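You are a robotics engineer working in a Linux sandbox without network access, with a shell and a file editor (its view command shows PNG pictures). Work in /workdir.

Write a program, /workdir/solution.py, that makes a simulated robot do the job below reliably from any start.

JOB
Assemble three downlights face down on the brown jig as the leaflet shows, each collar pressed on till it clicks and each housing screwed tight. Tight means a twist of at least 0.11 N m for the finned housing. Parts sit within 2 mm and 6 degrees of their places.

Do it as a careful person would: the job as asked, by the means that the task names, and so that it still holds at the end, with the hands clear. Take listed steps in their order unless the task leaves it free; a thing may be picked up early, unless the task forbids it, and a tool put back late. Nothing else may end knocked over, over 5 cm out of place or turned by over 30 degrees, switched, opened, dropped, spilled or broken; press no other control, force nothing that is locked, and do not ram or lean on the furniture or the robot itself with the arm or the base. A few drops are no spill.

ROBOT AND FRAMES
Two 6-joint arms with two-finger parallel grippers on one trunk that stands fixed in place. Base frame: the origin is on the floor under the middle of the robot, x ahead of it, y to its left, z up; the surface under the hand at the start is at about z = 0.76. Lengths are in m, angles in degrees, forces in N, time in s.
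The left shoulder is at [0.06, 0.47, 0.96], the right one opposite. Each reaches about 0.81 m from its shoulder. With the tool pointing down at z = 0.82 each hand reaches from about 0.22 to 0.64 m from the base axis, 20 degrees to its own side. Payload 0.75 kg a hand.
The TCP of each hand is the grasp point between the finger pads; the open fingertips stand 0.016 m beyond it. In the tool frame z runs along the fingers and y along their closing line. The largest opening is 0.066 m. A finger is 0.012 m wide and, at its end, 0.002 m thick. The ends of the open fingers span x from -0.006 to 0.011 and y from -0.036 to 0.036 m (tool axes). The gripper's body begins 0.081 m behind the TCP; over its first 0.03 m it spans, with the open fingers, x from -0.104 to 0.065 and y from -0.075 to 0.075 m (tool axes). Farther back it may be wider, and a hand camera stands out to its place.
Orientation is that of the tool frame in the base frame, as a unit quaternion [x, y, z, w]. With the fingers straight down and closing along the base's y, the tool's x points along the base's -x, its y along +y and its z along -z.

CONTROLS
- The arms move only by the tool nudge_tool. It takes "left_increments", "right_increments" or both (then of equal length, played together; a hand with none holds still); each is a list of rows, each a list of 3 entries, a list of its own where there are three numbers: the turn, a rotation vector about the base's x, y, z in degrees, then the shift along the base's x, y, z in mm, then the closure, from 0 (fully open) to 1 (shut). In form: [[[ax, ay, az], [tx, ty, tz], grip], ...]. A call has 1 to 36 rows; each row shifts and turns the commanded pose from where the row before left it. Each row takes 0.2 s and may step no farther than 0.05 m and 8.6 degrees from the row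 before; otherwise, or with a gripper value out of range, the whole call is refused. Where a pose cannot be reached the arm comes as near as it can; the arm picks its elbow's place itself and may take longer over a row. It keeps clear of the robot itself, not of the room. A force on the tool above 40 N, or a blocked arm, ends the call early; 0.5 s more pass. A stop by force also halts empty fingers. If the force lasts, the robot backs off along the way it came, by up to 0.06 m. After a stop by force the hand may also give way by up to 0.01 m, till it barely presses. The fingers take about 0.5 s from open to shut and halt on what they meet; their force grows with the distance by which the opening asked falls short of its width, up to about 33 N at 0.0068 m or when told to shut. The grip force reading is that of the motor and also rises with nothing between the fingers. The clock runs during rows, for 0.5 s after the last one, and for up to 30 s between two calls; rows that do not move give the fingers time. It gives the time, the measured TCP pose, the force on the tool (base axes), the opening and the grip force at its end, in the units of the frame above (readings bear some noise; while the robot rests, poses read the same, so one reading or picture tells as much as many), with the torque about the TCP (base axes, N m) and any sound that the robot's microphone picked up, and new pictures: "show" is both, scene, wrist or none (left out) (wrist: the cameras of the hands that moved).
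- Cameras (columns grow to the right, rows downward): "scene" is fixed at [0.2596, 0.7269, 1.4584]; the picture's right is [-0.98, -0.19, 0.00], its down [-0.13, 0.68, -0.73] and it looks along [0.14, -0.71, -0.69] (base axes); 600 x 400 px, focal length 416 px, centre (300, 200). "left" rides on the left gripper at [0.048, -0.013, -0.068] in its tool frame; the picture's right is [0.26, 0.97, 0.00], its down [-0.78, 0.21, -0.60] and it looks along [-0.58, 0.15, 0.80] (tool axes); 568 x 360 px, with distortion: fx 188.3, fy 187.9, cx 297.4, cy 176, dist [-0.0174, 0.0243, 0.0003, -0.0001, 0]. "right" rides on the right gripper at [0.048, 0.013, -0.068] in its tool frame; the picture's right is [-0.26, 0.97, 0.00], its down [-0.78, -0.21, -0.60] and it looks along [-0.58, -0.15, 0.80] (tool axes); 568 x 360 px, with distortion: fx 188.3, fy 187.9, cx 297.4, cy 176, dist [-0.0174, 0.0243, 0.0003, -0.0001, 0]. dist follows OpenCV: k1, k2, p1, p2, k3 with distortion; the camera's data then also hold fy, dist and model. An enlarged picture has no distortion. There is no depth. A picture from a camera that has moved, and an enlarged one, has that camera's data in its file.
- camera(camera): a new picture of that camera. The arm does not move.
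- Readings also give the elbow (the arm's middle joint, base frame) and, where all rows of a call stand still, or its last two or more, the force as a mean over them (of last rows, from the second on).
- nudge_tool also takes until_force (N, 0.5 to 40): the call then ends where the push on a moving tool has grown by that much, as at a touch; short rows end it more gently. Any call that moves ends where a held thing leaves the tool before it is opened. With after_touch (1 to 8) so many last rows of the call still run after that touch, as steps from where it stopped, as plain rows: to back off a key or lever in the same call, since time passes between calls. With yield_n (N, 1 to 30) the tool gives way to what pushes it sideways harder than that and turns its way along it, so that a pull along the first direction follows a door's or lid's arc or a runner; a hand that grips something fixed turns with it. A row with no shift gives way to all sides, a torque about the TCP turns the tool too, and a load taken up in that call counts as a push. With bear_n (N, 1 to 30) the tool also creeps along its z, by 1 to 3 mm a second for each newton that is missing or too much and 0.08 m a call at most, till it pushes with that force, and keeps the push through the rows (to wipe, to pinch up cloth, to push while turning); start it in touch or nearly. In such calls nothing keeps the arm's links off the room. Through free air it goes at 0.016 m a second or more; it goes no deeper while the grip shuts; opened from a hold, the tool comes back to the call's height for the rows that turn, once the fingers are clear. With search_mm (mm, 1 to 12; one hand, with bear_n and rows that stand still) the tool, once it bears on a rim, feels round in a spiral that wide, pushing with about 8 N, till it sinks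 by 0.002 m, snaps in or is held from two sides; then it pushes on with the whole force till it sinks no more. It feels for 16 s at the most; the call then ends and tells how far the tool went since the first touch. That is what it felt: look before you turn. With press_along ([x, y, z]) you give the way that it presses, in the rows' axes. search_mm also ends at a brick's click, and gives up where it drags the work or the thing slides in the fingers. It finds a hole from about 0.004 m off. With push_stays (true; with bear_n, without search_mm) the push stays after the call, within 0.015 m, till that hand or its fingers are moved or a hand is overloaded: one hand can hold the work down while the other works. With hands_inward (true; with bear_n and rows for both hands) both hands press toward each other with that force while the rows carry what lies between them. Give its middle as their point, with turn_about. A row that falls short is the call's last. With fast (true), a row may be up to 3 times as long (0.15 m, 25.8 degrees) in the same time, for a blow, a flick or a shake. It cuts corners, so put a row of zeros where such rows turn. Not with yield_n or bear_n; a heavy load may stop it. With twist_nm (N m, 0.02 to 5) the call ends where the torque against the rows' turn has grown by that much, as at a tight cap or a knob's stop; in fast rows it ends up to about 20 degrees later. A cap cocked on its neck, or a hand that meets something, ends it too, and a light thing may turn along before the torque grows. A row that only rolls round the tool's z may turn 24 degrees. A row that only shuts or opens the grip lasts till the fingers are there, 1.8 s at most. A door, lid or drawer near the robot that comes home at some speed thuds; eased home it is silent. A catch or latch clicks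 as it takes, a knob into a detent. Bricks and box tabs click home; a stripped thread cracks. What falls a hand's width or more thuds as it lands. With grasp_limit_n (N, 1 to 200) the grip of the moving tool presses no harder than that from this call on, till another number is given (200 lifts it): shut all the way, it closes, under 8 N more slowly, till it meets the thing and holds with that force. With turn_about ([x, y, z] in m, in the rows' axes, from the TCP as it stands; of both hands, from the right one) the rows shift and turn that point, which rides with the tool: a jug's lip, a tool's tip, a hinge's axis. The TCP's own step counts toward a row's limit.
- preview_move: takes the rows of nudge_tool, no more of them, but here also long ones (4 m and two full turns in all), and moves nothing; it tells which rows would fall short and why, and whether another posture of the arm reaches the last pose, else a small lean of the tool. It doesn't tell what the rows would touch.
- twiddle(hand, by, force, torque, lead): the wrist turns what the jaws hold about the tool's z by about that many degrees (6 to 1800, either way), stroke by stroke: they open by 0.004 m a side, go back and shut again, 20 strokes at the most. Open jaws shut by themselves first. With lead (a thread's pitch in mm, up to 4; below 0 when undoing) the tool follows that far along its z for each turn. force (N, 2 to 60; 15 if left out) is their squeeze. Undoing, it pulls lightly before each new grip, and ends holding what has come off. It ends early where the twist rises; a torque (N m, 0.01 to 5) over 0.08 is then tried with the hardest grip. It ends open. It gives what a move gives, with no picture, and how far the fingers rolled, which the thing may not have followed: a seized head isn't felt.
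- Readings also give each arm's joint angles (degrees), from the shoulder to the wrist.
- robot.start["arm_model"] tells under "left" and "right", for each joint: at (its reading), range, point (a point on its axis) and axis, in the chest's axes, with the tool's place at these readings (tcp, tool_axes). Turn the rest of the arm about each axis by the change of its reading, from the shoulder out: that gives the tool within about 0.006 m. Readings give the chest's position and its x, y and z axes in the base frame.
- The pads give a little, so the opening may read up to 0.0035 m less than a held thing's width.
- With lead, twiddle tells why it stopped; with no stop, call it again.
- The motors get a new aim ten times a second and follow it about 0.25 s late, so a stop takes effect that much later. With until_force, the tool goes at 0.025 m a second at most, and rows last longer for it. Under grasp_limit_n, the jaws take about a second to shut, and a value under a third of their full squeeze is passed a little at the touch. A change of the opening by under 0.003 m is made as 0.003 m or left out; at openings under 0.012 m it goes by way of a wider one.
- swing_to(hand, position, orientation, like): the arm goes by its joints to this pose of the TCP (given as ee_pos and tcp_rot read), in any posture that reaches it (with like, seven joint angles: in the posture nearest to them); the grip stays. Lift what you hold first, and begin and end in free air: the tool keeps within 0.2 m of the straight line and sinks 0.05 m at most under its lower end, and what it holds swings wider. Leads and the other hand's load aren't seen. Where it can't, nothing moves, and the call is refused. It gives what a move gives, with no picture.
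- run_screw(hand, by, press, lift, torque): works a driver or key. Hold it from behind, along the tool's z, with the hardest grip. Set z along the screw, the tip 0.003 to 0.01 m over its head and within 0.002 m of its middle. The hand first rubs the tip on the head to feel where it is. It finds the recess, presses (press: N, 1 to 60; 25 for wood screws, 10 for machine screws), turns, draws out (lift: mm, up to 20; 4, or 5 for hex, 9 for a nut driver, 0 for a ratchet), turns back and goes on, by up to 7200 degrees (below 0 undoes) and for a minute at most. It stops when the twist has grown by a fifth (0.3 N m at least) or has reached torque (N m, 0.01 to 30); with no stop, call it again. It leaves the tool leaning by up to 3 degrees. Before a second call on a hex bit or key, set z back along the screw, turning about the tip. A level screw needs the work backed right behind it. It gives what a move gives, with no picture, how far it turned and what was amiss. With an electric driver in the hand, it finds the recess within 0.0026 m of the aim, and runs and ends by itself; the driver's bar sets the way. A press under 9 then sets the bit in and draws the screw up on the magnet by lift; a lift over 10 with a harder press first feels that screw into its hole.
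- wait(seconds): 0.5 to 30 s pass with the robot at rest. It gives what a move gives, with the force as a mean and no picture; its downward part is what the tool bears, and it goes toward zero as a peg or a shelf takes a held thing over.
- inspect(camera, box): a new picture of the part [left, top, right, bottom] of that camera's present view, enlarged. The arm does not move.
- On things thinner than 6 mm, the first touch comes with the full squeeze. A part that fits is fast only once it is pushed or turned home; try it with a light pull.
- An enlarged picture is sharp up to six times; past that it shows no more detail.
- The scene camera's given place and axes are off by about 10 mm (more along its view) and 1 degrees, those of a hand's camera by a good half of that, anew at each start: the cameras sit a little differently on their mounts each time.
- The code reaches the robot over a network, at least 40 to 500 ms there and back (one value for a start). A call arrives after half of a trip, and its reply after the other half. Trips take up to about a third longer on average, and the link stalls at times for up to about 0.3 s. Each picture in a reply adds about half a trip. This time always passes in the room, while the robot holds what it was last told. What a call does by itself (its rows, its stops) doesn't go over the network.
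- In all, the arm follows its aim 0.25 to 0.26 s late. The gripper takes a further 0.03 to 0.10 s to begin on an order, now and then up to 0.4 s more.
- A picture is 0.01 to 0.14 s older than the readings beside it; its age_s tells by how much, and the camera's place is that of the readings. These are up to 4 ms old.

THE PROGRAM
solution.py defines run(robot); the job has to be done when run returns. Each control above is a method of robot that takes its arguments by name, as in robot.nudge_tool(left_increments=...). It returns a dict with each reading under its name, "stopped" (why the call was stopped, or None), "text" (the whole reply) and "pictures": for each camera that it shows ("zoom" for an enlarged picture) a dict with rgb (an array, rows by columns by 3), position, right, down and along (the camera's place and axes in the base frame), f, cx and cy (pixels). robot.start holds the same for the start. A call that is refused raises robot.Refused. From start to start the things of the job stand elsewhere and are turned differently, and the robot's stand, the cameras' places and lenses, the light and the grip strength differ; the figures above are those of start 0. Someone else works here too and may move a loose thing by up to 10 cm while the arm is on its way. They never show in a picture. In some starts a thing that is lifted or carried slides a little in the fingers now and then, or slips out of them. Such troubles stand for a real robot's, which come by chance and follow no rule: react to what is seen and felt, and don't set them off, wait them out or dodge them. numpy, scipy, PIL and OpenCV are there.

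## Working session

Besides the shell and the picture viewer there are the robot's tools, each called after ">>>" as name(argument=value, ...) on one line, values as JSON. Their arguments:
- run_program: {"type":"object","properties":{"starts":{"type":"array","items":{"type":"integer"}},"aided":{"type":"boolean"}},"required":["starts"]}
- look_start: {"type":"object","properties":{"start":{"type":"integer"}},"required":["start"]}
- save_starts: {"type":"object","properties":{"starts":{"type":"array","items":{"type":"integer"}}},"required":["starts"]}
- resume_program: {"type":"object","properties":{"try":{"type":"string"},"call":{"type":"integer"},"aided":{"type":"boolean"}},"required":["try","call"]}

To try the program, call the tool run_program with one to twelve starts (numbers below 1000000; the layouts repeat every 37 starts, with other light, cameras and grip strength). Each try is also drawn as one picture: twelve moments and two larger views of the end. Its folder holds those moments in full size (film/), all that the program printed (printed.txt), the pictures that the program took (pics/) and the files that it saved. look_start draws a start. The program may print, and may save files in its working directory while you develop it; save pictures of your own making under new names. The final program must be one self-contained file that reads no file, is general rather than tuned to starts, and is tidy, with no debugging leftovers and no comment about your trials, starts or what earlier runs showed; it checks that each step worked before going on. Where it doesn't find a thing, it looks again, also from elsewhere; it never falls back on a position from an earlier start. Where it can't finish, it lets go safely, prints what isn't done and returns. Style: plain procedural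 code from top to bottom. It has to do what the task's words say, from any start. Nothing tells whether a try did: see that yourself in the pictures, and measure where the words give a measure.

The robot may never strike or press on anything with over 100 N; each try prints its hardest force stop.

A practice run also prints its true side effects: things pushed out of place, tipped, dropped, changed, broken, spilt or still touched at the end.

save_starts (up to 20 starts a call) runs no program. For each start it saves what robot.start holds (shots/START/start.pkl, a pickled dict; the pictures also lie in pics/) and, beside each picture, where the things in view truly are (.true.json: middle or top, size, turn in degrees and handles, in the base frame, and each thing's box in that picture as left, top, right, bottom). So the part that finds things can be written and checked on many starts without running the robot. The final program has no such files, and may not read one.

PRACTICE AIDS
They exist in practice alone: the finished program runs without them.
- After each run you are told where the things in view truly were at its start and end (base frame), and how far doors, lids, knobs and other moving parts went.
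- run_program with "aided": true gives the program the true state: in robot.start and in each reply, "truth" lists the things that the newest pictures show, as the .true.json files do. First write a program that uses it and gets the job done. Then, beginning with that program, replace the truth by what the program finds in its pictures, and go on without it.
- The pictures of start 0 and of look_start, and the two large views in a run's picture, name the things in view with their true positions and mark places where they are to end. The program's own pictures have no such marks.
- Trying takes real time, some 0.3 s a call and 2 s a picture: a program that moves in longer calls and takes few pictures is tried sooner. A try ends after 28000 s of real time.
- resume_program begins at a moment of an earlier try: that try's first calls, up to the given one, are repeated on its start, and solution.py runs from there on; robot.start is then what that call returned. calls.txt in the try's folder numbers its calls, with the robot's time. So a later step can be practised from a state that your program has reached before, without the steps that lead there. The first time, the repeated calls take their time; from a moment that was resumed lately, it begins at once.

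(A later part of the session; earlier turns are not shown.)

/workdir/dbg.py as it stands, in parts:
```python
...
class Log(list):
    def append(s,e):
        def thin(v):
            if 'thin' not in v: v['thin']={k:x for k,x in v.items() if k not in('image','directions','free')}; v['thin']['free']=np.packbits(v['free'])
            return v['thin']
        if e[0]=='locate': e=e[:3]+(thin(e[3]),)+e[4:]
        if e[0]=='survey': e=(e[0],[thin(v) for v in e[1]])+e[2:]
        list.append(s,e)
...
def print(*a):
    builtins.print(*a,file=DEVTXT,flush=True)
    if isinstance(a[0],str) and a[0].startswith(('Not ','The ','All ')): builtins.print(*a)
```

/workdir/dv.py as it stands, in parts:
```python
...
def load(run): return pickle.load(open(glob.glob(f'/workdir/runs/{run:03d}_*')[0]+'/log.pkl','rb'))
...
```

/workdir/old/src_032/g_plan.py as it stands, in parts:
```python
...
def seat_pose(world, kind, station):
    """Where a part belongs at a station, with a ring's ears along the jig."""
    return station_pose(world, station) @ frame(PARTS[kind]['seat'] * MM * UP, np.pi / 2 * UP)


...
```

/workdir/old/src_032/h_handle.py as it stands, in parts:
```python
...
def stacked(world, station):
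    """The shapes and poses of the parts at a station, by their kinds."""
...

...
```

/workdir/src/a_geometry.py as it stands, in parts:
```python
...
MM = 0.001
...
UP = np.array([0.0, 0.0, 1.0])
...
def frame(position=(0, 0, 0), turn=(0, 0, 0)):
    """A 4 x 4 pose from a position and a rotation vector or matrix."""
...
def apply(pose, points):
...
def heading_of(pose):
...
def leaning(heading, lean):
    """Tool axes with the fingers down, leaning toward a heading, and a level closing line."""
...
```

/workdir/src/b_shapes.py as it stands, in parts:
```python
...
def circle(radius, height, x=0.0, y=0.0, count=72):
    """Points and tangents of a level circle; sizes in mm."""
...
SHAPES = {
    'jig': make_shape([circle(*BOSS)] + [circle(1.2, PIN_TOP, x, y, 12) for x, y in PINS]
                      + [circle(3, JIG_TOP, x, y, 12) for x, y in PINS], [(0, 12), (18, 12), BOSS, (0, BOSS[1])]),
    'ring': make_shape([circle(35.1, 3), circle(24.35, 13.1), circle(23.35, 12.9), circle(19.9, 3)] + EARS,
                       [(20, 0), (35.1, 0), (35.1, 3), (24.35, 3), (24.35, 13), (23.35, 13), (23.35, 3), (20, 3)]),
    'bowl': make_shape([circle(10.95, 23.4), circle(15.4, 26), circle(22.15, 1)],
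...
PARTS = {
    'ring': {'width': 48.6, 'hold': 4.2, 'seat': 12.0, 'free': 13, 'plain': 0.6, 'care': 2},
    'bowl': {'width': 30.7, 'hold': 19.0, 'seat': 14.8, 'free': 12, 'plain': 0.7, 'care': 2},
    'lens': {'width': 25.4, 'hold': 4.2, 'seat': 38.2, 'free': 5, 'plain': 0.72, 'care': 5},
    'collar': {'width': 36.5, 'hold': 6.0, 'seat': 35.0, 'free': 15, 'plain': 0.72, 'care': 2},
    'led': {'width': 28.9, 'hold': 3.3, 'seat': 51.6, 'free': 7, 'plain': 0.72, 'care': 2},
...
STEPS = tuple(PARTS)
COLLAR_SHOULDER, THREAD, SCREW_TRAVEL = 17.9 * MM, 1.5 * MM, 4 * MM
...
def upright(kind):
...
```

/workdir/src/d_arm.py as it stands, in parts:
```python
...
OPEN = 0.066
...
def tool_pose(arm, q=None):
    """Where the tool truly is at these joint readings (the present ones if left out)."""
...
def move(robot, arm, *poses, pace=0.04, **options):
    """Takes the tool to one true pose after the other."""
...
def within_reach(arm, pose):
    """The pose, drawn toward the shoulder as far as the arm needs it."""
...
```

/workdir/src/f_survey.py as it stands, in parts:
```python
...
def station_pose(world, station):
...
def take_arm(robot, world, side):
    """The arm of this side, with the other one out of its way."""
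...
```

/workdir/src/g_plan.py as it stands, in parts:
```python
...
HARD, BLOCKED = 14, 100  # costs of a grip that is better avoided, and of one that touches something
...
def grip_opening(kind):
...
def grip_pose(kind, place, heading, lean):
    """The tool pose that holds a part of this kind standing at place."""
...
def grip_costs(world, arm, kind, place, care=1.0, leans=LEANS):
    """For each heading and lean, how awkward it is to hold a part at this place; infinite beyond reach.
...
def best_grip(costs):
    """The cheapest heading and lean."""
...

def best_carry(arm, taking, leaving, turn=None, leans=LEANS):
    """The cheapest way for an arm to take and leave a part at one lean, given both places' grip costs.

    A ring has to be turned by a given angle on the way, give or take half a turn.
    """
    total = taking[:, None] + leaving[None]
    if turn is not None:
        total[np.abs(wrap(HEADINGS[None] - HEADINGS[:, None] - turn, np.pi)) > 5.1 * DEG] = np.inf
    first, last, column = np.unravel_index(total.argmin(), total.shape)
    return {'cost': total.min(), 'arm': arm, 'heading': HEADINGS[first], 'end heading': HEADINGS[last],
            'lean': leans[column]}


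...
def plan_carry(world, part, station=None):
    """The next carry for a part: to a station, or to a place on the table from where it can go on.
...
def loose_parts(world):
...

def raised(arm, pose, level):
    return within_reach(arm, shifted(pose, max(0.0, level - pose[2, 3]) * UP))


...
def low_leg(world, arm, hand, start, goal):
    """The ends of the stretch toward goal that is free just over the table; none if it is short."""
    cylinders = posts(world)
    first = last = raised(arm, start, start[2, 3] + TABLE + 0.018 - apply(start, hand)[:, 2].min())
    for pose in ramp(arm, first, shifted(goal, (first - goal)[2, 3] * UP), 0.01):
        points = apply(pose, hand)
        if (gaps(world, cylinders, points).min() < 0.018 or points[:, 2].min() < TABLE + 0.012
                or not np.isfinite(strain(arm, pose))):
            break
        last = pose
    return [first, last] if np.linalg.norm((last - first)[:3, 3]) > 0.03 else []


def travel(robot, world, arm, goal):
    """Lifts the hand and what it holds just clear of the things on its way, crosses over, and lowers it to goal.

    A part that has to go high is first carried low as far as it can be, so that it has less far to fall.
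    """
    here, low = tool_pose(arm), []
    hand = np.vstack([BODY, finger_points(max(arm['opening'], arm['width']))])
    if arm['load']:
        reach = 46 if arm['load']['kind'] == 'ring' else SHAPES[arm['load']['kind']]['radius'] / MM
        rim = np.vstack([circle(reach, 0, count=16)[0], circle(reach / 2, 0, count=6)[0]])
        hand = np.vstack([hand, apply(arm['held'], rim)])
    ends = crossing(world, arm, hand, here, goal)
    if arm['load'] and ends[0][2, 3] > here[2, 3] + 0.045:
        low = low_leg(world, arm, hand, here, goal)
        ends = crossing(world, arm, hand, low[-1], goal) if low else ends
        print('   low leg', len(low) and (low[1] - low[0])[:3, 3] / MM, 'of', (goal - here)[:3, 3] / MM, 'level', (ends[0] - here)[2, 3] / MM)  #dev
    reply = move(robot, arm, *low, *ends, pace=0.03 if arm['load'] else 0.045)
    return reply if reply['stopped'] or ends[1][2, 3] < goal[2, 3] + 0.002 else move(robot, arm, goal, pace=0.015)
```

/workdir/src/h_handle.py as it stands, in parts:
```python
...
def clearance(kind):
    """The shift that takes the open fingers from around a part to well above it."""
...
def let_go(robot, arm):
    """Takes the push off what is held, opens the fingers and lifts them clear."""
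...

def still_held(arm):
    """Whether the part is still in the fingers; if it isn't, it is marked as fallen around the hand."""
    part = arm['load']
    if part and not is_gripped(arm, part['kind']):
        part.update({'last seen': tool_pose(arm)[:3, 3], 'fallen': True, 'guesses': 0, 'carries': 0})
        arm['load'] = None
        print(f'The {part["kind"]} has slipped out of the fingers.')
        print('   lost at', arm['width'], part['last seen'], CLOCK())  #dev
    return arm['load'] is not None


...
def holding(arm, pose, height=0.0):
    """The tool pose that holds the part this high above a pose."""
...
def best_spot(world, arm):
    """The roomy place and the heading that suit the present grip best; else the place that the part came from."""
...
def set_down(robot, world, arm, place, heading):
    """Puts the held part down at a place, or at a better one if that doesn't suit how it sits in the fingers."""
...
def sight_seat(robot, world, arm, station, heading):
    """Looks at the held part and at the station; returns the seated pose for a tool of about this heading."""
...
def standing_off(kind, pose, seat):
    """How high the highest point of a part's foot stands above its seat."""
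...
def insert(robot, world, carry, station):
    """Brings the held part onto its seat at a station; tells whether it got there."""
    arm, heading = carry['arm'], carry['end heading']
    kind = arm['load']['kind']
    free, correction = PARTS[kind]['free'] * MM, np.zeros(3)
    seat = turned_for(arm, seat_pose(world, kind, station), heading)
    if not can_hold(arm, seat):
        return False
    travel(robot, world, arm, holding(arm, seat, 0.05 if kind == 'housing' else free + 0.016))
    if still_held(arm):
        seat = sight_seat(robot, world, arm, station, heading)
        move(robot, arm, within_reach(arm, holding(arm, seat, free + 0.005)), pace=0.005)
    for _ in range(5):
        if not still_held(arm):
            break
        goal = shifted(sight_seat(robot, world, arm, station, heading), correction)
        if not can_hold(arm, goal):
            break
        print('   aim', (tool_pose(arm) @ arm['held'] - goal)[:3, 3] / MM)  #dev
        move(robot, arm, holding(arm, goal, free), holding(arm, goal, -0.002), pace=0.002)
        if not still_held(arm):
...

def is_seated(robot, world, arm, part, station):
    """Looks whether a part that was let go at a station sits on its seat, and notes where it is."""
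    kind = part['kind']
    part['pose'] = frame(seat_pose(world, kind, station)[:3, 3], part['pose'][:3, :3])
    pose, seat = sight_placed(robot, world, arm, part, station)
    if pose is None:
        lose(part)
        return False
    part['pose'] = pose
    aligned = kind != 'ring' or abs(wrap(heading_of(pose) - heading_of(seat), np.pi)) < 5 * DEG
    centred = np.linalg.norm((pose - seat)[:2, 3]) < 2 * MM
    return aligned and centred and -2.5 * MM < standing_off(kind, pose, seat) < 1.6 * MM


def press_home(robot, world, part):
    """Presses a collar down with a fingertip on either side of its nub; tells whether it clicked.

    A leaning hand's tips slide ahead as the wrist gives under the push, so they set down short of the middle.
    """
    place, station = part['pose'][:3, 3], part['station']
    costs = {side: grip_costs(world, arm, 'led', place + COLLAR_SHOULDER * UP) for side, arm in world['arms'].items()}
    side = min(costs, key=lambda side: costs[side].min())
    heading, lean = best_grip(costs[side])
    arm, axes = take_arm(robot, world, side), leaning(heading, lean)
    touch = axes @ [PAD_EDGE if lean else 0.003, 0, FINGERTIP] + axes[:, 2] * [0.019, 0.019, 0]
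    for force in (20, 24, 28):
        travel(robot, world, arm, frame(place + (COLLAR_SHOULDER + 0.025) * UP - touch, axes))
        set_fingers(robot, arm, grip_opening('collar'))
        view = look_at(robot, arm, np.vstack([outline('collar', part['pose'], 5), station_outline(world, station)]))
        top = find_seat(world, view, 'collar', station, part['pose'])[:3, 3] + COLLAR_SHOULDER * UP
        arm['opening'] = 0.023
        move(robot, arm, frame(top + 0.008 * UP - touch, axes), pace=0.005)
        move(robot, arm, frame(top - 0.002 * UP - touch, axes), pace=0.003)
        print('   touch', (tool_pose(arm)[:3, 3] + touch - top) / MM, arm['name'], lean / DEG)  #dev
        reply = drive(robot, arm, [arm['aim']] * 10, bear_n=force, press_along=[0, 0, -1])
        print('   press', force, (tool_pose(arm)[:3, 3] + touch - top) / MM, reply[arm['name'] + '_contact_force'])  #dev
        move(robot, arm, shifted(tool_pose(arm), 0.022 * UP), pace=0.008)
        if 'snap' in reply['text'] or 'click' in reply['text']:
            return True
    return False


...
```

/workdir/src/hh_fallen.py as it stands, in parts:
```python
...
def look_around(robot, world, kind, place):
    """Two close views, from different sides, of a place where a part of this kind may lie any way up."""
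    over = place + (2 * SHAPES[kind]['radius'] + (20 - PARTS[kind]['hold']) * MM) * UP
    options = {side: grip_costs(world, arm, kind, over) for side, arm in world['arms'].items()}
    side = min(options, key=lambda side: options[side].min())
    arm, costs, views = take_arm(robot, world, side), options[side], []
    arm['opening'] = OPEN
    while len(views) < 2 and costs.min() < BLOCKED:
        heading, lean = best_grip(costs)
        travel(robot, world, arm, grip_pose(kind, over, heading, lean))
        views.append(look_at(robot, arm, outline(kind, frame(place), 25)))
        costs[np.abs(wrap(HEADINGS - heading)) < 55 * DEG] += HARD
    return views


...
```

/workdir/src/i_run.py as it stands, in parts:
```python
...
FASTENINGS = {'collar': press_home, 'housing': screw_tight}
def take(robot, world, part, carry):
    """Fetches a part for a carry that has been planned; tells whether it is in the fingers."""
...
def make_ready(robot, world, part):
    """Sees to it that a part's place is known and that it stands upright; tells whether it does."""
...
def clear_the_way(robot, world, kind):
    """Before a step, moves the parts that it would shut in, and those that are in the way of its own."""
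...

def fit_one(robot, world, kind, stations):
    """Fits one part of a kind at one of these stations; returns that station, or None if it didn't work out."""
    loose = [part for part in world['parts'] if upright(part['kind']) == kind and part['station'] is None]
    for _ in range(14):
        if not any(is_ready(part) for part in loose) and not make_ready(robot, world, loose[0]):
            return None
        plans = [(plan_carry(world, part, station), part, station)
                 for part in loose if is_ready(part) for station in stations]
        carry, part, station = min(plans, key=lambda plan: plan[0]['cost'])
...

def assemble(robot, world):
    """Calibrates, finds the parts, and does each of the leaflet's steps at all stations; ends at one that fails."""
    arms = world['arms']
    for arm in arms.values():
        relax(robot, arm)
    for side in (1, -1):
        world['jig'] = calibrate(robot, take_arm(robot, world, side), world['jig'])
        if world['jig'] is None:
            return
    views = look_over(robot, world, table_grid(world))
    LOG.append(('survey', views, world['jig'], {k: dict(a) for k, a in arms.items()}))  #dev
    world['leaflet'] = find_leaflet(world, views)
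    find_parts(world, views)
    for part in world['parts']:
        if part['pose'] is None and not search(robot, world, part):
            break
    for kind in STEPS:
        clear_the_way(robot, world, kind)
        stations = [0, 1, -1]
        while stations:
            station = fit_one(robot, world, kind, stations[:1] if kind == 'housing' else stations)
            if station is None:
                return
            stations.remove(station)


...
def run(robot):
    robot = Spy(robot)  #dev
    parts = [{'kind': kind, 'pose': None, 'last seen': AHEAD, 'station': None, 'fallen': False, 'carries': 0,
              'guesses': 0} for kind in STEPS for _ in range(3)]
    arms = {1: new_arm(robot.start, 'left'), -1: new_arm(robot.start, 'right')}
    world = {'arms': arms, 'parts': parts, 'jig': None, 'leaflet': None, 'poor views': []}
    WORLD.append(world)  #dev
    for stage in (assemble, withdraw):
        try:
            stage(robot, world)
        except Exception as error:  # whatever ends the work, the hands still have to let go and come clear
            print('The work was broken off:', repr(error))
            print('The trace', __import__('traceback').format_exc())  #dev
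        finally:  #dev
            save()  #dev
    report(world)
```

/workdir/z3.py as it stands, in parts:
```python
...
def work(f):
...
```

```bash
cd /workdir; python3 - <<'E'
def sub(p,*pairs):
    s=open(p).read()
    for a,b in pairs:
        assert s.count(a)==1,(p,a,s.count(a))
        s=s.replace(a,b)
    open(p,'w').write(s)
sub('src/g_plan.py',
('''        reach = 46 if arm['load']['kind'] == 'ring' else SHAPES[arm['load']['kind']]['radius'] / MM
        rim = np.vstack([circle(reach, 0, count=16)[0], circle(reach / 2, 0, count=6)[0]])
        hand = np.vstack([hand, apply(arm['held'], rim)])
''','''        hand = np.vstack([hand, apply(arm['held'], underside(arm['load']['kind']))])
'''),
('def raised(','''def underside(kind):
    """Points under a held part; the lower, the farther it can slide in the fingers and still be held."""
    reach = 46 if kind == 'ring' else SHAPES[kind]['radius'] / MM
    depth = min(0, PARTS[kind]['hold'] + 9 - SHAPES[kind]['top'] / MM)
    return np.vstack([circle(reach, depth, count=16)[0], circle(reach / 2, depth, count=6)[0]])


def raised('''),
("TABLE + 0.018 - apply","TABLE + 0.016 - apply"),
('def best_carry(','''def take_best_arm(robot, world, kind, place):
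    """The arm that best gets at a part in this place, with the other one out of its way, and its grip costs."""
    costs = {side: grip_costs(world, arm, kind, place) for side, arm in world['arms'].items()}
    side = min(costs, key=lambda side: costs[side].min())
    return take_arm(robot, world, side), costs[side]


def best_carry('''))
sub('src/h_handle.py',
('''    costs = {side: grip_costs(world, arm, 'led', place + COLLAR_SHOULDER * UP) for side, arm in world['arms'].items()}
    side = min(costs, key=lambda side: costs[side].min())
    heading, lean = best_grip(costs[side])
    arm, axes = take_arm(robot, world, side), leaning(heading, lean)
''','''    arm, costs = take_best_arm(robot, world, 'led', place + COLLAR_SHOULDER * UP)
    heading, lean = best_grip(costs)
    axes = leaning(heading, lean)
'''),
('''def still_held(arm):''','''def mark_fallen(part, place):
    """Notes that a part may lie any way up around a place, and may have knocked others."""
    part.update({'pose': None, 'last seen': place, 'fallen': True, 'mishap': True, 'guesses': 0, 'carries': 0})


def still_held(arm):'''),
('''        part.update({'last seen': tool_pose(arm)[:3, 3], 'fallen': True, 'guesses': 0, 'carries': 0})
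''','''        mark_fallen(part, tool_pose(arm)[:3, 3])
'''),
('''    travel(robot, world, arm, holding(arm, seat, 0.05 if kind == 'housing' else free + 0.016))
    if still_held(arm):
        seat = sight_seat(robot, world, arm, station, heading)
        move(robot, arm, within_reach(arm, holding(arm, seat, free + 0.005)), pace=0.005)
''','''    hover = 0.06 if kind == 'housing' else free + 0.016
    goal = within_reach(arm, holding(arm, seat, hover))
    travel(robot, world, arm, goal)
    print('   hover', (tool_pose(arm) - goal)[:3, 3] / MM)  #dev
    if not still_held(arm) or np.linalg.norm((tool_pose(arm) - goal)[:2, 3]) > 0.012:
        return False
    seat = sight_seat(robot, world, arm, station, heading)
    move(robot, arm, *(within_reach(arm, holding(arm, seat, up)) for up in (hover - 0.008, free + 0.005)), pace=0.005)
'''),
('''    """Brings the held part onto its seat at a station; tells whether it got there."""
''','''    """Brings the held part onto its seat at a station; tells whether it got there.

    It is not lowered if something has held the hand back on its way over the station.
    """
'''),
('''def is_seated(robot, world, arm, part, station):
    """Looks whether a part that was let go at a station sits on its seat, and notes where it is."""
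    kind = part['kind']
    part['pose'] = frame(seat_pose(world, kind, station)[:3, 3], part['pose'][:3, :3])
''','''def check_seat(robot, world, arm, part, station):
    """Looks whether a part that stands free at a station sits on its seat, and notes where it is."""
    kind, place = part['kind'], seat_pose(world, part['kind'], station)[:3, 3]
    part['pose'], part['station'] = frame(place, part['pose'][:3, :3]), None
'''),
('''    part['pose'] = pose
    aligned =''','''    aligned ='''),
('''    return aligned and centred and -2.5 * MM < standing_off(kind, pose, seat) < 1.6 * MM
''','''    seated = aligned and centred and -2.5 * MM < standing_off(kind, pose, seat) < 1.6 * MM
    part['pose'], part['station'] = (frame(place, heading_of(pose) * UP), station) if seated else (pose, None)
    return seated
'''))
sub('src/hh_fallen.py',
('''    options = {side: grip_costs(world, arm, kind, over) for side, arm in world['arms'].items()}
    side = min(options, key=lambda side: options[side].min())
    arm, costs, views = take_arm(robot, world, side), options[side], []
    arm['opening'] = OPEN
''','''    arm, costs = take_best_arm(robot, world, kind, over)
    arm['opening'], views = OPEN, []
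'''))
s=open('src/i_run.py').read()
a=s.index('def fit_one'); b=s.index('def assemble')
s=s[:a]+'''def check_stacks(robot, world):
    """Looks whether the unfastened parts on top of the stacks are still in place; tells whether all are."""
    intact = True
    for part in world['parts']:
        part['mishap'] = False
    for station in (-1, 0, 1):
        stack = [part for part in world['parts'] if part['station'] == station]
        covered = any(np.linalg.norm((part['pose'] - station_pose(world, station))[:2, 3]) < 0.03
                      for part in loose_parts(world))
        if not stack or stack[-1]['kind'] in FASTENINGS or covered:
            continue
        part, kind = stack[-1], stack[-1]['kind']
        over = part['pose'][:3, 3] + clearance(kind)
        arm, costs = take_best_arm(robot, world, kind, over)
        arm['opening'] = grip_opening(kind)
        travel(robot, world, arm, grip_pose(kind, over, *best_grip(costs)))
        if not check_seat(robot, world, arm, part, station):
            print(f'A {kind} has been knocked off its seat.')
            mark_fallen(part, over)
            intact = False
    return intact


def fit_one(robot, world, kind, stations):
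    """Fits one part of a kind at one of these stations, unless a mishap has undone earlier work.

    Tells whether the job can go on.
    """
    loose = [part for part in world['parts'] if upright(part['kind']) == kind and part['station'] is None]
    for _ in range(14):
        if not any(is_ready(part) for part in loose) and not make_ready(robot, world, loose[0]):
            return False
        if any(part['mishap'] for part in world['parts']) and not check_stacks(robot, world):
            return True
        plans = [(plan_carry(world, part, station), part, station)
                 for part in loose if is_ready(part) for station in stations]
        carry, part, station = min(plans, key=lambda plan: plan[0]['cost'])
        if carry['cost'] >= BLOCKED:
            print('The plan is blocked', kind, carry['cost'])  #dev
            return False
        arm, loose = carry['arm'], [part]
        if not take(robot, world, part, carry):
            continue
        if carry['place'] is not None:
            set_down(robot, world, arm, carry['place'], carry['end heading'])
            continue
        if not insert(robot, world, carry, station):
            part['mishap'] = True
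            if still_held(arm):
                print(f'The {kind} does not go onto its seat and is put down for a new grip.')
                set_down(robot, world, arm, *best_spot(world, arm))
            continue
        let_go(robot, arm)
        stations = [station]
        if not check_seat(robot, world, arm, part, station):
            print(f'The {kind} does not sit right and is fitted anew.')
        elif kind in FASTENINGS and not FASTENINGS[kind](robot, world, part):
            print(f'The {kind} could not be fastened and is fitted anew.')
            part['station'] = None
        else:
            return True
    return False


def first_gap(world, step):
    """The first kind up to this step that some stations lack, and those where it may go next; else None."""
    for kind in STEPS[:STEPS.index(step) + 1]:
        stations = [station for station in (0, 1, -1) if kind not in stacked(world, station)]
        if stations:
            return kind, stations[:1] if kind == 'housing' else stations
    return None


'''+s[b:]
open('src/i_run.py','w').write(s)
sub('src/i_run.py',
('''    for kind in STEPS:
        clear_the_way(robot, world, kind)
        stations = [0, 1, -1]
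        while stations:
            station = fit_one(robot, world, kind, stations[:1] if kind == 'housing' else stations)
            if station is None:
                return
            stations.remove(station)
''','''    for step in STEPS:
        clear_the_way(robot, world, step)
        for _ in range(10):
            gap = first_gap(world, step)
            if gap is None or not fit_one(robot, world, *gap):
                break
        if first_gap(world, step):
            return
'''),
(''''station': None, 'fallen': False, 'carries': 0,
              'guesses': 0}''',''''station': None, 'fallen': False, 'mishap': False,
              'carries': 0, 'guesses': 0}'''))
E
grep -n "is_seated" src/*.py *.py | grep -v "^solution" | head -5; cat > z6.py <<'E'
import pickle,glob,sys,numpy as np
exec(''.join(l for f in sorted(glob.glob('src/*.py')) for l in open(f) if not l.rstrip().endswith('#dev')))
m=[]
for f in sorted(glob.glob('runs/07[0-4]_*/log.pkl')):
    L=pickle.load(open(f,'rb')); W=L[-1][1]
    for e in L:
        if e[0]=='follow' and e[6] in STEPS and e[7]=='travel' and not e[5]:
            arm=W['arms'][-1 if e[1]=='right' else 1]
            m.append(np.linalg.norm((tool_pose(arm,e[2][-1])-tool_pose(arm,e[4]))[:2,3])/MM)
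print(len(m),np.percentile(m,[50,90,99]),np.sort(m)[-6:])
E
python3 z6.py
```

```text
p2.py:8:insert=is_seated=press_home=let_go=lambda *a:True
516 [1.13528035 2.1824945  3.44317068] [3.44451178 3.56159689 3.57970465 3.7374967  3.94210189 4.63723002]
```

```bash
cd /workdir && ls && ls src old && cat build.sh && wc -l src/* && cat mkslip.sh
```

```text
E32.pkl
__pycache__
arms26.pkl
ba1.pkl
ba1.py
ba2.py
ba3.py
build.sh
cal15.py
cases.pkl
dbg.py
devlib.py
drop1.py
drop2.py
dv.py
e_touch.py
exp.py
exp2.py
exp3.py
exp_right.py
exp_slip.py
f1.py
fl.py
fl1.py
fl10.py
fl11.py
fl12.py
fl2.py
fl3.py
fl4.py
fl5.py
fl6.py
fl7.py
fl8.py
fl9.py
k1.py
k10.py
k11.py
k12.py
k13.py
k14.py
k15.py
k15a.txt
k15b.txt
k16.py
k16_0.pkl
k16_1.pkl
k2.py
k3.py
k4.py
k5.py
k6.py
k7.py
k8.py
k9.py
kin.py
lv.py
m1.py
m2.py
m3.py
m4.py
m5.py
m6.py
m7.py
m8.py
mkexp.py
mkres.py
mkslip.sh
montage.py
mv1.py
old
p1.py
p2.py
p3.py
p4.py
pics
press.pkl
q1.py
q10.py
q2.py
q3.py
q4.py
q5.py
q6.py
q7.py
q8.py
q9.py
r1.py
r2.py
r3.py
r4.py
r5.py
r6.py
r7.py
r8.py
rep1.py
res8.pkl
rings.pkl
runs
s1.py
s10.py
s11.py
s12.py
s13.py
s14.py
s2.py
s3.py
s4.py
s5.py
s6.py
s7.py
s8.py
s9.py
seg.py
seqs.pkl
shots
solution.py
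src
st.py
start0
t1.py
t10.py
t2.py
t3.py
t4.py
t5.py
t6.py
t7.py
t8.py
t9.py
tv.py
v
w1015.pkl
world10.pkl
world11.pkl
world13.pkl
world14.pkl
world16.pkl
world19.pkl
world4.pkl
world8.pkl
world9.pkl
z1.py
z2.py
z3.py
z3.txt
z4.py
z5.py
z6.py
old:
final_a.py
final_b.py
final_c.py
final_d.py
src_032
src_036
src_038
src_042
src_044
src_046
src_070
src_072
src_074
src_v1

src:
a_geometry.py
b_shapes.py
c_vision.py
d_arm.py
e_calibration.py
f_survey.py
g_plan.py
h_handle.py
hh_fallen.py
i_run.py
#!/bin/bash
cd /workdir
if [ "$1" = final ]; then cat src/*.py | grep -v '#dev$' > solution.py; else cat src/*.py dbg.py > solution.py; fi
python3 -m py_compile solution.py && wc -l solution.py
  105 src/a_geometry.py
  142 src/b_shapes.py
  147 src/c_vision.py
  251 src/d_arm.py
  123 src/e_calibration.py
  178 src/f_survey.py
  243 src/g_plan.py
  417 src/h_handle.py
  125 src/hh_fallen.py
  219 src/i_run.py
 1950 total
#!/bin/bash
cd /workdir; ./build.sh >/dev/null; echo "$1" >> solution.py; cat exp_slip.py >> solution.py; python3 -m py_compile solution.py
```

```bash
cd /workdir && cat src/i_run.py src/hh_fallen.py
```

```text
# ---------------------------------------------------------------- the job

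FASTENINGS = {'collar': press_home, 'housing': screw_tight}


def take(robot, world, part, carry):
    """Fetches a part for a carry that has been planned; tells whether it is in the fingers."""
    print(part['kind'], part['pose'][:3, 3], carry['arm']['name'], round(carry['cost'], 1), np.round([carry['heading'] / DEG, carry['end heading'] / DEG, carry['lean'] / DEG]), carry['place'], CLOCK())  #dev
    take_arm(robot, world, carry['arm']['side'])
    held = fetch(robot, world, part, carry)
    part['carries'] += held
    return held


def set_upright(robot, world, part):
    """Finds a fallen part and tips it, a quarter turn at a time, till it is seen to stand level and right way up.

    A place where the hand has twice reached for it in vain is passed over from then on.
    """
    in_vain = []
    for _ in range(12):
        places = (place for place in places_to_examine(robot, world, part)
                  if sum(np.linalg.norm(place - other) < 0.06 for other in in_vain) < 2)
        if part['pose'] is None and not any(examine(robot, world, part, place) for place in places):
            return
        kind = part['kind']
        if kind in STEPS and part['pose'][2, 2] > np.cos(9 * DEG):
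            part['fallen'] = False
            return
        print(f'The {kind} is being set upright.')
        carry = plan_righting(world, part)
        if carry['cost'] >= BLOCKED:
            return
        if is_upturned(kind):
            part['pose'] = part['pose'] @ frame(turn=(carry['heading'] + np.pi - heading_of(part['pose'])) * UP)
        taken = take(robot, world, part, carry)
        if taken:
            arm, part['kind'] = carry['arm'], carry['then']
            arm['held'] = arm['held'] @ lie_of(kind) @ inverse(lie_of(carry['then']))
            set_down(robot, world, arm, carry['place'], carry['end heading'])
        elif part['pose'] is None:
            in_vain.append(part['last seen'])
        if part['pose'] is not None and (not taken or part['kind'] in STEPS):
            lose(part)


def is_ready(part):
    return part['pose'] is not None and not part['fallen']


def make_ready(robot, world, part):
    """Sees to it that a part's place is known and that it stands upright; tells whether it does."""
    if part['fallen']:
        set_upright(robot, world, part)
    elif part['pose'] is None:
        search(robot, world, part)
    return is_ready(part)


def set_aside(robot, world, part):
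    """Moves a loose part to a roomy place."""
    for _ in range(3):
        carry = plan_carry(world, part) if make_ready(robot, world, part) else None
        if carry is None or carry['cost'] >= BLOCKED:
            return
        if take(robot, world, part, carry):
            set_down(robot, world, carry['arm'], carry['place'], carry['end heading'])
            if is_ready(part):
                return


def clear_the_way(robot, world, kind):
    """Before a step, moves the parts that it would shut in, and those that are in the way of its own."""
    built = [{'kind': kind, 'pose': seat_pose(world, kind, station), 'station': station} for station in (-1, 0, 1)]
    later = {**world, 'parts': world['parts'] + built}
    for part in loose_parts(world):
        if part['pose'] is None or awkwardness(later, part) < HARD:
            continue
        for _ in range(2):
            neighbour = part['pose'] is not None and worst_neighbour(world, part)
            if neighbour:
                set_aside(robot, world, neighbour)
        if part['pose'] is not None and awkwardness(later, part) > max(HARD, awkwardness(world, part) + 3):
            set_aside(robot, world, part)


def check_stacks(robot, world):
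    """Looks whether the unfastened parts on top of the stacks are still in place; tells whether all are."""
    intact = True
    for part in world['parts']:
        part['mishap'] = False
    for station in (-1, 0, 1):
        stack = [part for part in world['parts'] if part['station'] == station]
        covered = any(np.linalg.norm((part['pose'] - station_pose(world, station))[:2, 3]) < 0.03
                      for part in loose_parts(world))
        if not stack or stack[-1]['kind'] in FASTENINGS or covered:
            continue
        part, kind = stack[-1], stack[-1]['kind']
        over = part['pose'][:3, 3] + clearance(kind)
        arm, costs = take_best_arm(robot, world, kind, over)
        arm['opening'] = grip_opening(kind)
        travel(robot, world, arm, grip_pose(kind, over, *best_grip(costs)))
        if not check_seat(robot, world, arm, part, station):
            print(f'A {kind} has been knocked off its seat.')
            mark_fallen(part, over)
            intact = False
    return intact


def fit_one(robot, world, kind, stations):
    """Fits one part of a kind at one of these stations, unless a mishap has undone earlier work.

    Tells whether the job can go on.
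    """
    loose = [part for part in world['parts'] if upright(part['kind']) == kind and part['station'] is None]
    for _ in range(14):
        if not any(is_ready(part) for part in loose) and not make_ready(robot, world, loose[0]):
            return False
        if any(part['mishap'] for part in world['parts']) and not check_stacks(robot, world):
            return True
        plans = [(plan_carry(world, part, station), part, station)
                 for part in loose if is_ready(part) for station in stations]
        carry, part, station = min(plans, key=lambda plan: plan[0]['cost'])
        if carry['cost'] >= BLOCKED:
            print('The plan is blocked', kind, carry['cost'])  #dev
            return False
        arm, loose = carry['arm'], [part]
        if not take(robot, world, part, carry):
            continue
        if carry['place'] is not None:
            set_down(robot, world, arm, carry['place'], carry['end heading'])
            continue
        if not insert(robot, world, carry, station):
            part['mishap'] = True
            if still_held(arm):
                print(f'The {kind} does not go onto its seat and is put down for a new grip.')
                set_down(robot, world, arm, *best_spot(world, arm))
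            continue
        let_go(robot, arm)
        stations = [station]
        if not check_seat(robot, world, arm, part, station):
            print(f'The {kind} does not sit right and is fitted anew.')
        elif kind in FASTENINGS and not FASTENINGS[kind](robot, world, part):
            print(f'The {kind} could not be fastened and is fitted anew.')
            part['station'] = None
        else:
            return True
    return False


def first_gap(world, step):
    """The first kind up to this step that some stations lack, and those where it may go next; else None."""
    for kind in STEPS[:STEPS.index(step) + 1]:
        stations = [station for station in (0, 1, -1) if kind not in stacked(world, station)]
        if stations:
            return kind, stations[:1] if kind == 'housing' else stations
    return None


def assemble(robot, world):
    """Calibrates, finds the parts, and does each of the leaflet's steps at all stations; ends at one that fails."""
    arms = world['arms']
    for arm in arms.values():
        relax(robot, arm)
    for side in (1, -1):
        world['jig'] = calibrate(robot, take_arm(robot, world, side), world['jig'])
        if world['jig'] is None:
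            return
    views = look_over(robot, world, table_grid(world))
    LOG.append(('survey', views, world['jig'], {k: dict(a) for k, a in arms.items()}))  #dev
    world['leaflet'] = find_leaflet(world, views)
    find_parts(world, views)
    for part in world['parts']:
        if part['pose'] is None and not search(robot, world, part):
            break
    for step in STEPS:
        clear_the_way(robot, world, step)
        for _ in range(10):
            gap = first_gap(world, step)
            if gap is None or not fit_one(robot, world, *gap):
                break
        if first_gap(world, step):
            return


def withdraw(robot, world):
    """Puts down whatever is still held, and takes both hands clear."""
    for arm in sorted(world['arms'].values(), key=lambda arm: arm['parked']):
        if still_held(arm):
            set_down(robot, world, arm, *best_spot(world, arm))
        park(robot, arm)


def report(world):
    """Prints what isn't done."""
    for kind in STEPS:
        missing = sum(upright(part['kind']) == kind and part['station'] is None for part in world['parts'])
        if missing:
            print(f'Not done: {missing} of 3 of the kind "{kind}" not fitted.')
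    if all(part['station'] is not None for part in world['parts']):
        print('All three downlights are assembled.')


def run(robot):
    robot = Spy(robot)  #dev
    parts = [{'kind': kind, 'pose': None, 'last seen': AHEAD, 'station': None, 'fallen': False, 'mishap': False,
              'carries': 0, 'guesses': 0} for kind in STEPS for _ in range(3)]
    arms = {1: new_arm(robot.start, 'left'), -1: new_arm(robot.start, 'right')}
    world = {'arms': arms, 'parts': parts, 'jig': None, 'leaflet': None, 'poor views': []}
    WORLD.append(world)  #dev
    for stage in (assemble, withdraw):
        try:
            stage(robot, world)
        except Exception as error:  # whatever ends the work, the hands still have to let go and come clear
            print('The work was broken off:', repr(error))
            print('The trace', __import__('traceback').format_exc())  #dev
        finally:  #dev
            save()  #dev
    report(world)
# ---------------------------------------------------------------- finding and righting a part that has fallen

STRAY = np.array([8 * MM, 8 * MM, 1.5 * MM, 0.6 * DEG, 0.6 * DEG, 8 * DEG])
STEEP, BACKWARD = [50 * DEG], [-40 * DEG]  # the leans between which a hand tips a part by a quarter turn


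def is_toppled(kind):
    return kind.startswith('toppled')


def is_upturned(kind):
    return kind.startswith('upturned')


def lie_of(kind):
    """The pose that the upright part has in the frame of this kind."""
    return SHAPES[kind].get('lie', np.eye(4))


def ways_to_lie(part):
    """The kinds that a part may be after a fall, each with the headings that look different."""
    kinds = [kind for kind in PARTS if upright(kind) == upright(part['kind'])]
    return [(kind, HEADINGS if is_toppled(kind) else [0.0]) for kind in kinds]


def leads(world, views, part):
    """The few places where the views best bear out a fallen part, whichever way it lies."""
    found, places = [], []
    for kind, headings in ways_to_lie(part):
        for heading in headings:
            for _, place in (one for view in views for one in candidates(world, view, kind, heading)):
                if is_vacant(world, upright(kind), place) and gaps(world, np.zeros((0, 4)), place[None])[-1] > 0.012:
                    score, weight, place = assess(views, kind, place, heading)
                    found.append((score * weight / (weight + 0.3) - 0.1 * is_toppled(kind), place))
    for score, place in sorted(found, key=lambda one: -one[0]):
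        if score > 0.3 and all(np.linalg.norm(place - other) > 0.025 for other in places):
            print('   lead', round(score, 2), place / MM)  #dev
            places.append(place)
    return places[:3]


def look_around(robot, world, kind, place):
    """Two close views, from different sides, of a place where a part of this kind may lie any way up."""
    over = place + (2 * SHAPES[kind]['radius'] + (20 - PARTS[kind]['hold']) * MM) * UP
    arm, costs = take_best_arm(robot, world, kind, over)
    arm['opening'], views = OPEN, []
    while len(views) < 2 and costs.min() < BLOCKED:
        heading, lean = best_grip(costs)
        travel(robot, world, arm, grip_pose(kind, over, heading, lean))
        views.append(look_at(robot, arm, outline(kind, frame(place), 25)))
        costs[np.abs(wrap(HEADINGS - heading)) < 55 * DEG] += HARD
    return views


def examine(robot, world, part, place):
    """Looks closely whether a fallen part lies near a place, and notes which way up; tells whether it is there.

    The rims of other things resemble a part that lies the wrong way, so among them only an upright one counts.
    """
    TAG[0] = 'examine'  #dev
    views, best = look_around(robot, world, upright(part['kind']), place), 0.0
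    trial, vacant = {**world, 'poor views': []}, is_vacant(world, upright(part['kind']), place)
    for kind, headings in ways_to_lie(part) if views else []:
        pairs = [[locate(view, kind, frame(place, heading * UP), STRAY) for view in views] for heading in headings]
        pair = max(pairs, key=lambda fits: sum(fit['share'] for fit in fits))
        guess = max(pair, key=lambda fit: fit['share'])['pose']
        fits = sorted((sight(trial, view, kind, guess, LYING) for view in views), key=lambda fit: -fit['share'])
        share = np.mean([fit['share'] for fit in fits])
        print('   way', kind, np.array([fit['share'] for fit in fits]), fits[0]['pose'][:3, 3] / MM, round(heading_of(guess) / DEG), 'tilt', round(np.arccos(fits[0]['pose'][2, 2].clip(-1, 1)) / DEG), TRUTH(guess))  #dev
        if fits[0]['clear'] and fits[-1]['found'] and share > best:
            best, part['kind'], part['pose'] = share, kind, fits[0]['pose'] if vacant or kind in STEPS else None
    LOG.append(('examine', part['kind'], place, [{k: x for k, x in v.items() if k not in ('image', 'directions')} for v in views], TRUTH(frame(place))))  #dev
    return part['pose'] is not None


def places_to_examine(robot, world, part):
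    """Yields places where a fallen part may lie: under where it was lost, where views suggest, on other parts."""
    kind, lost = upright(part['kind']), part['last seen']
    seat, below = guess_seat(world, part), grounded(world, lost[None])[0]
    if seat is not None or is_vacant(world, kind, below):
        yield below if seat is None else seat[:3, 3]
    print(f'The fallen {kind} is looked for.')
    for places, turn in search_rounds(world, part):
        yield from leads(world, look_over(robot, world, places, turn), part)
    for other in loose_parts(world):
        if upright(other['kind']) != kind and np.linalg.norm(other['pose'][:2, 3] - lost[:2]) < 0.13:
            yield other['pose'][:3, 3]


def tipping_costs(world, kind, place):
    """For each heading of a part at this place, what the grip for its next quarter turn costs."""
    if kind in STEPS:
        return np.zeros(len(HEADINGS))
    leans = BACKWARD if is_toppled(kind) else STEEP
    costs = np.min([grip_costs(world, arm, kind, place, 0, leans)[:, 0] for arm in world['arms'].values()], 0)
    return costs if is_toppled(kind) else np.full(len(HEADINGS), costs.min())


def plan_righting(world, part):
    """The next carry for a fallen part: one that tips it a quarter turn, or one to a better place.

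    Each way names the kind that it leaves, the leans at both ends, and by how many half turns the part's heading
    differs from the hand's.
    """
    kind, origin, carries = part['kind'], part['pose'][:3, 3], [{'cost': np.inf}]
    ways = [(kind, LEANS, LEANS, 0)]
    if is_toppled(kind):
        ways += [(kind, LEANS, LEANS, 1), (upright(kind), BACKWARD, STEEP, 0)]
    elif is_upturned(kind):
        ways += [('toppled ' + upright(kind), STEEP, BACKWARD, 1)]
    rest = {**world, 'parts': [other for other in world['parts'] if other is not part]}
    for then, first, last, halves in ways:
        askew = wrap(heading_of(part['pose']) + halves * np.pi - HEADINGS) * is_toppled(kind)
        for place in resting_places(rest, kind, origin):
            onward = np.roll(tipping_costs(rest, then, place), halves * len(HEADINGS) // 2)[:, None]
            onward = onward + 9 + 2 * part['carries'] if then == kind else np.minimum(onward, 5)
            for arm in world['arms'].values():
                taking = grip_costs(world, arm, kind, origin, 0.2, first)
                taking[np.abs(askew) > 5.1 * DEG] = np.inf
                carry = best_carry(arm, taking, grip_costs(rest, arm, then, place, 0.2, last) + onward, leans=first)
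                heading = carry['heading'] + askew[HEADINGS == carry['heading']][0]
                carries.append({**carry, 'heading': heading, 'place': place, 'then': then})
    return min(carries, key=lambda carry: carry['cost'])
```

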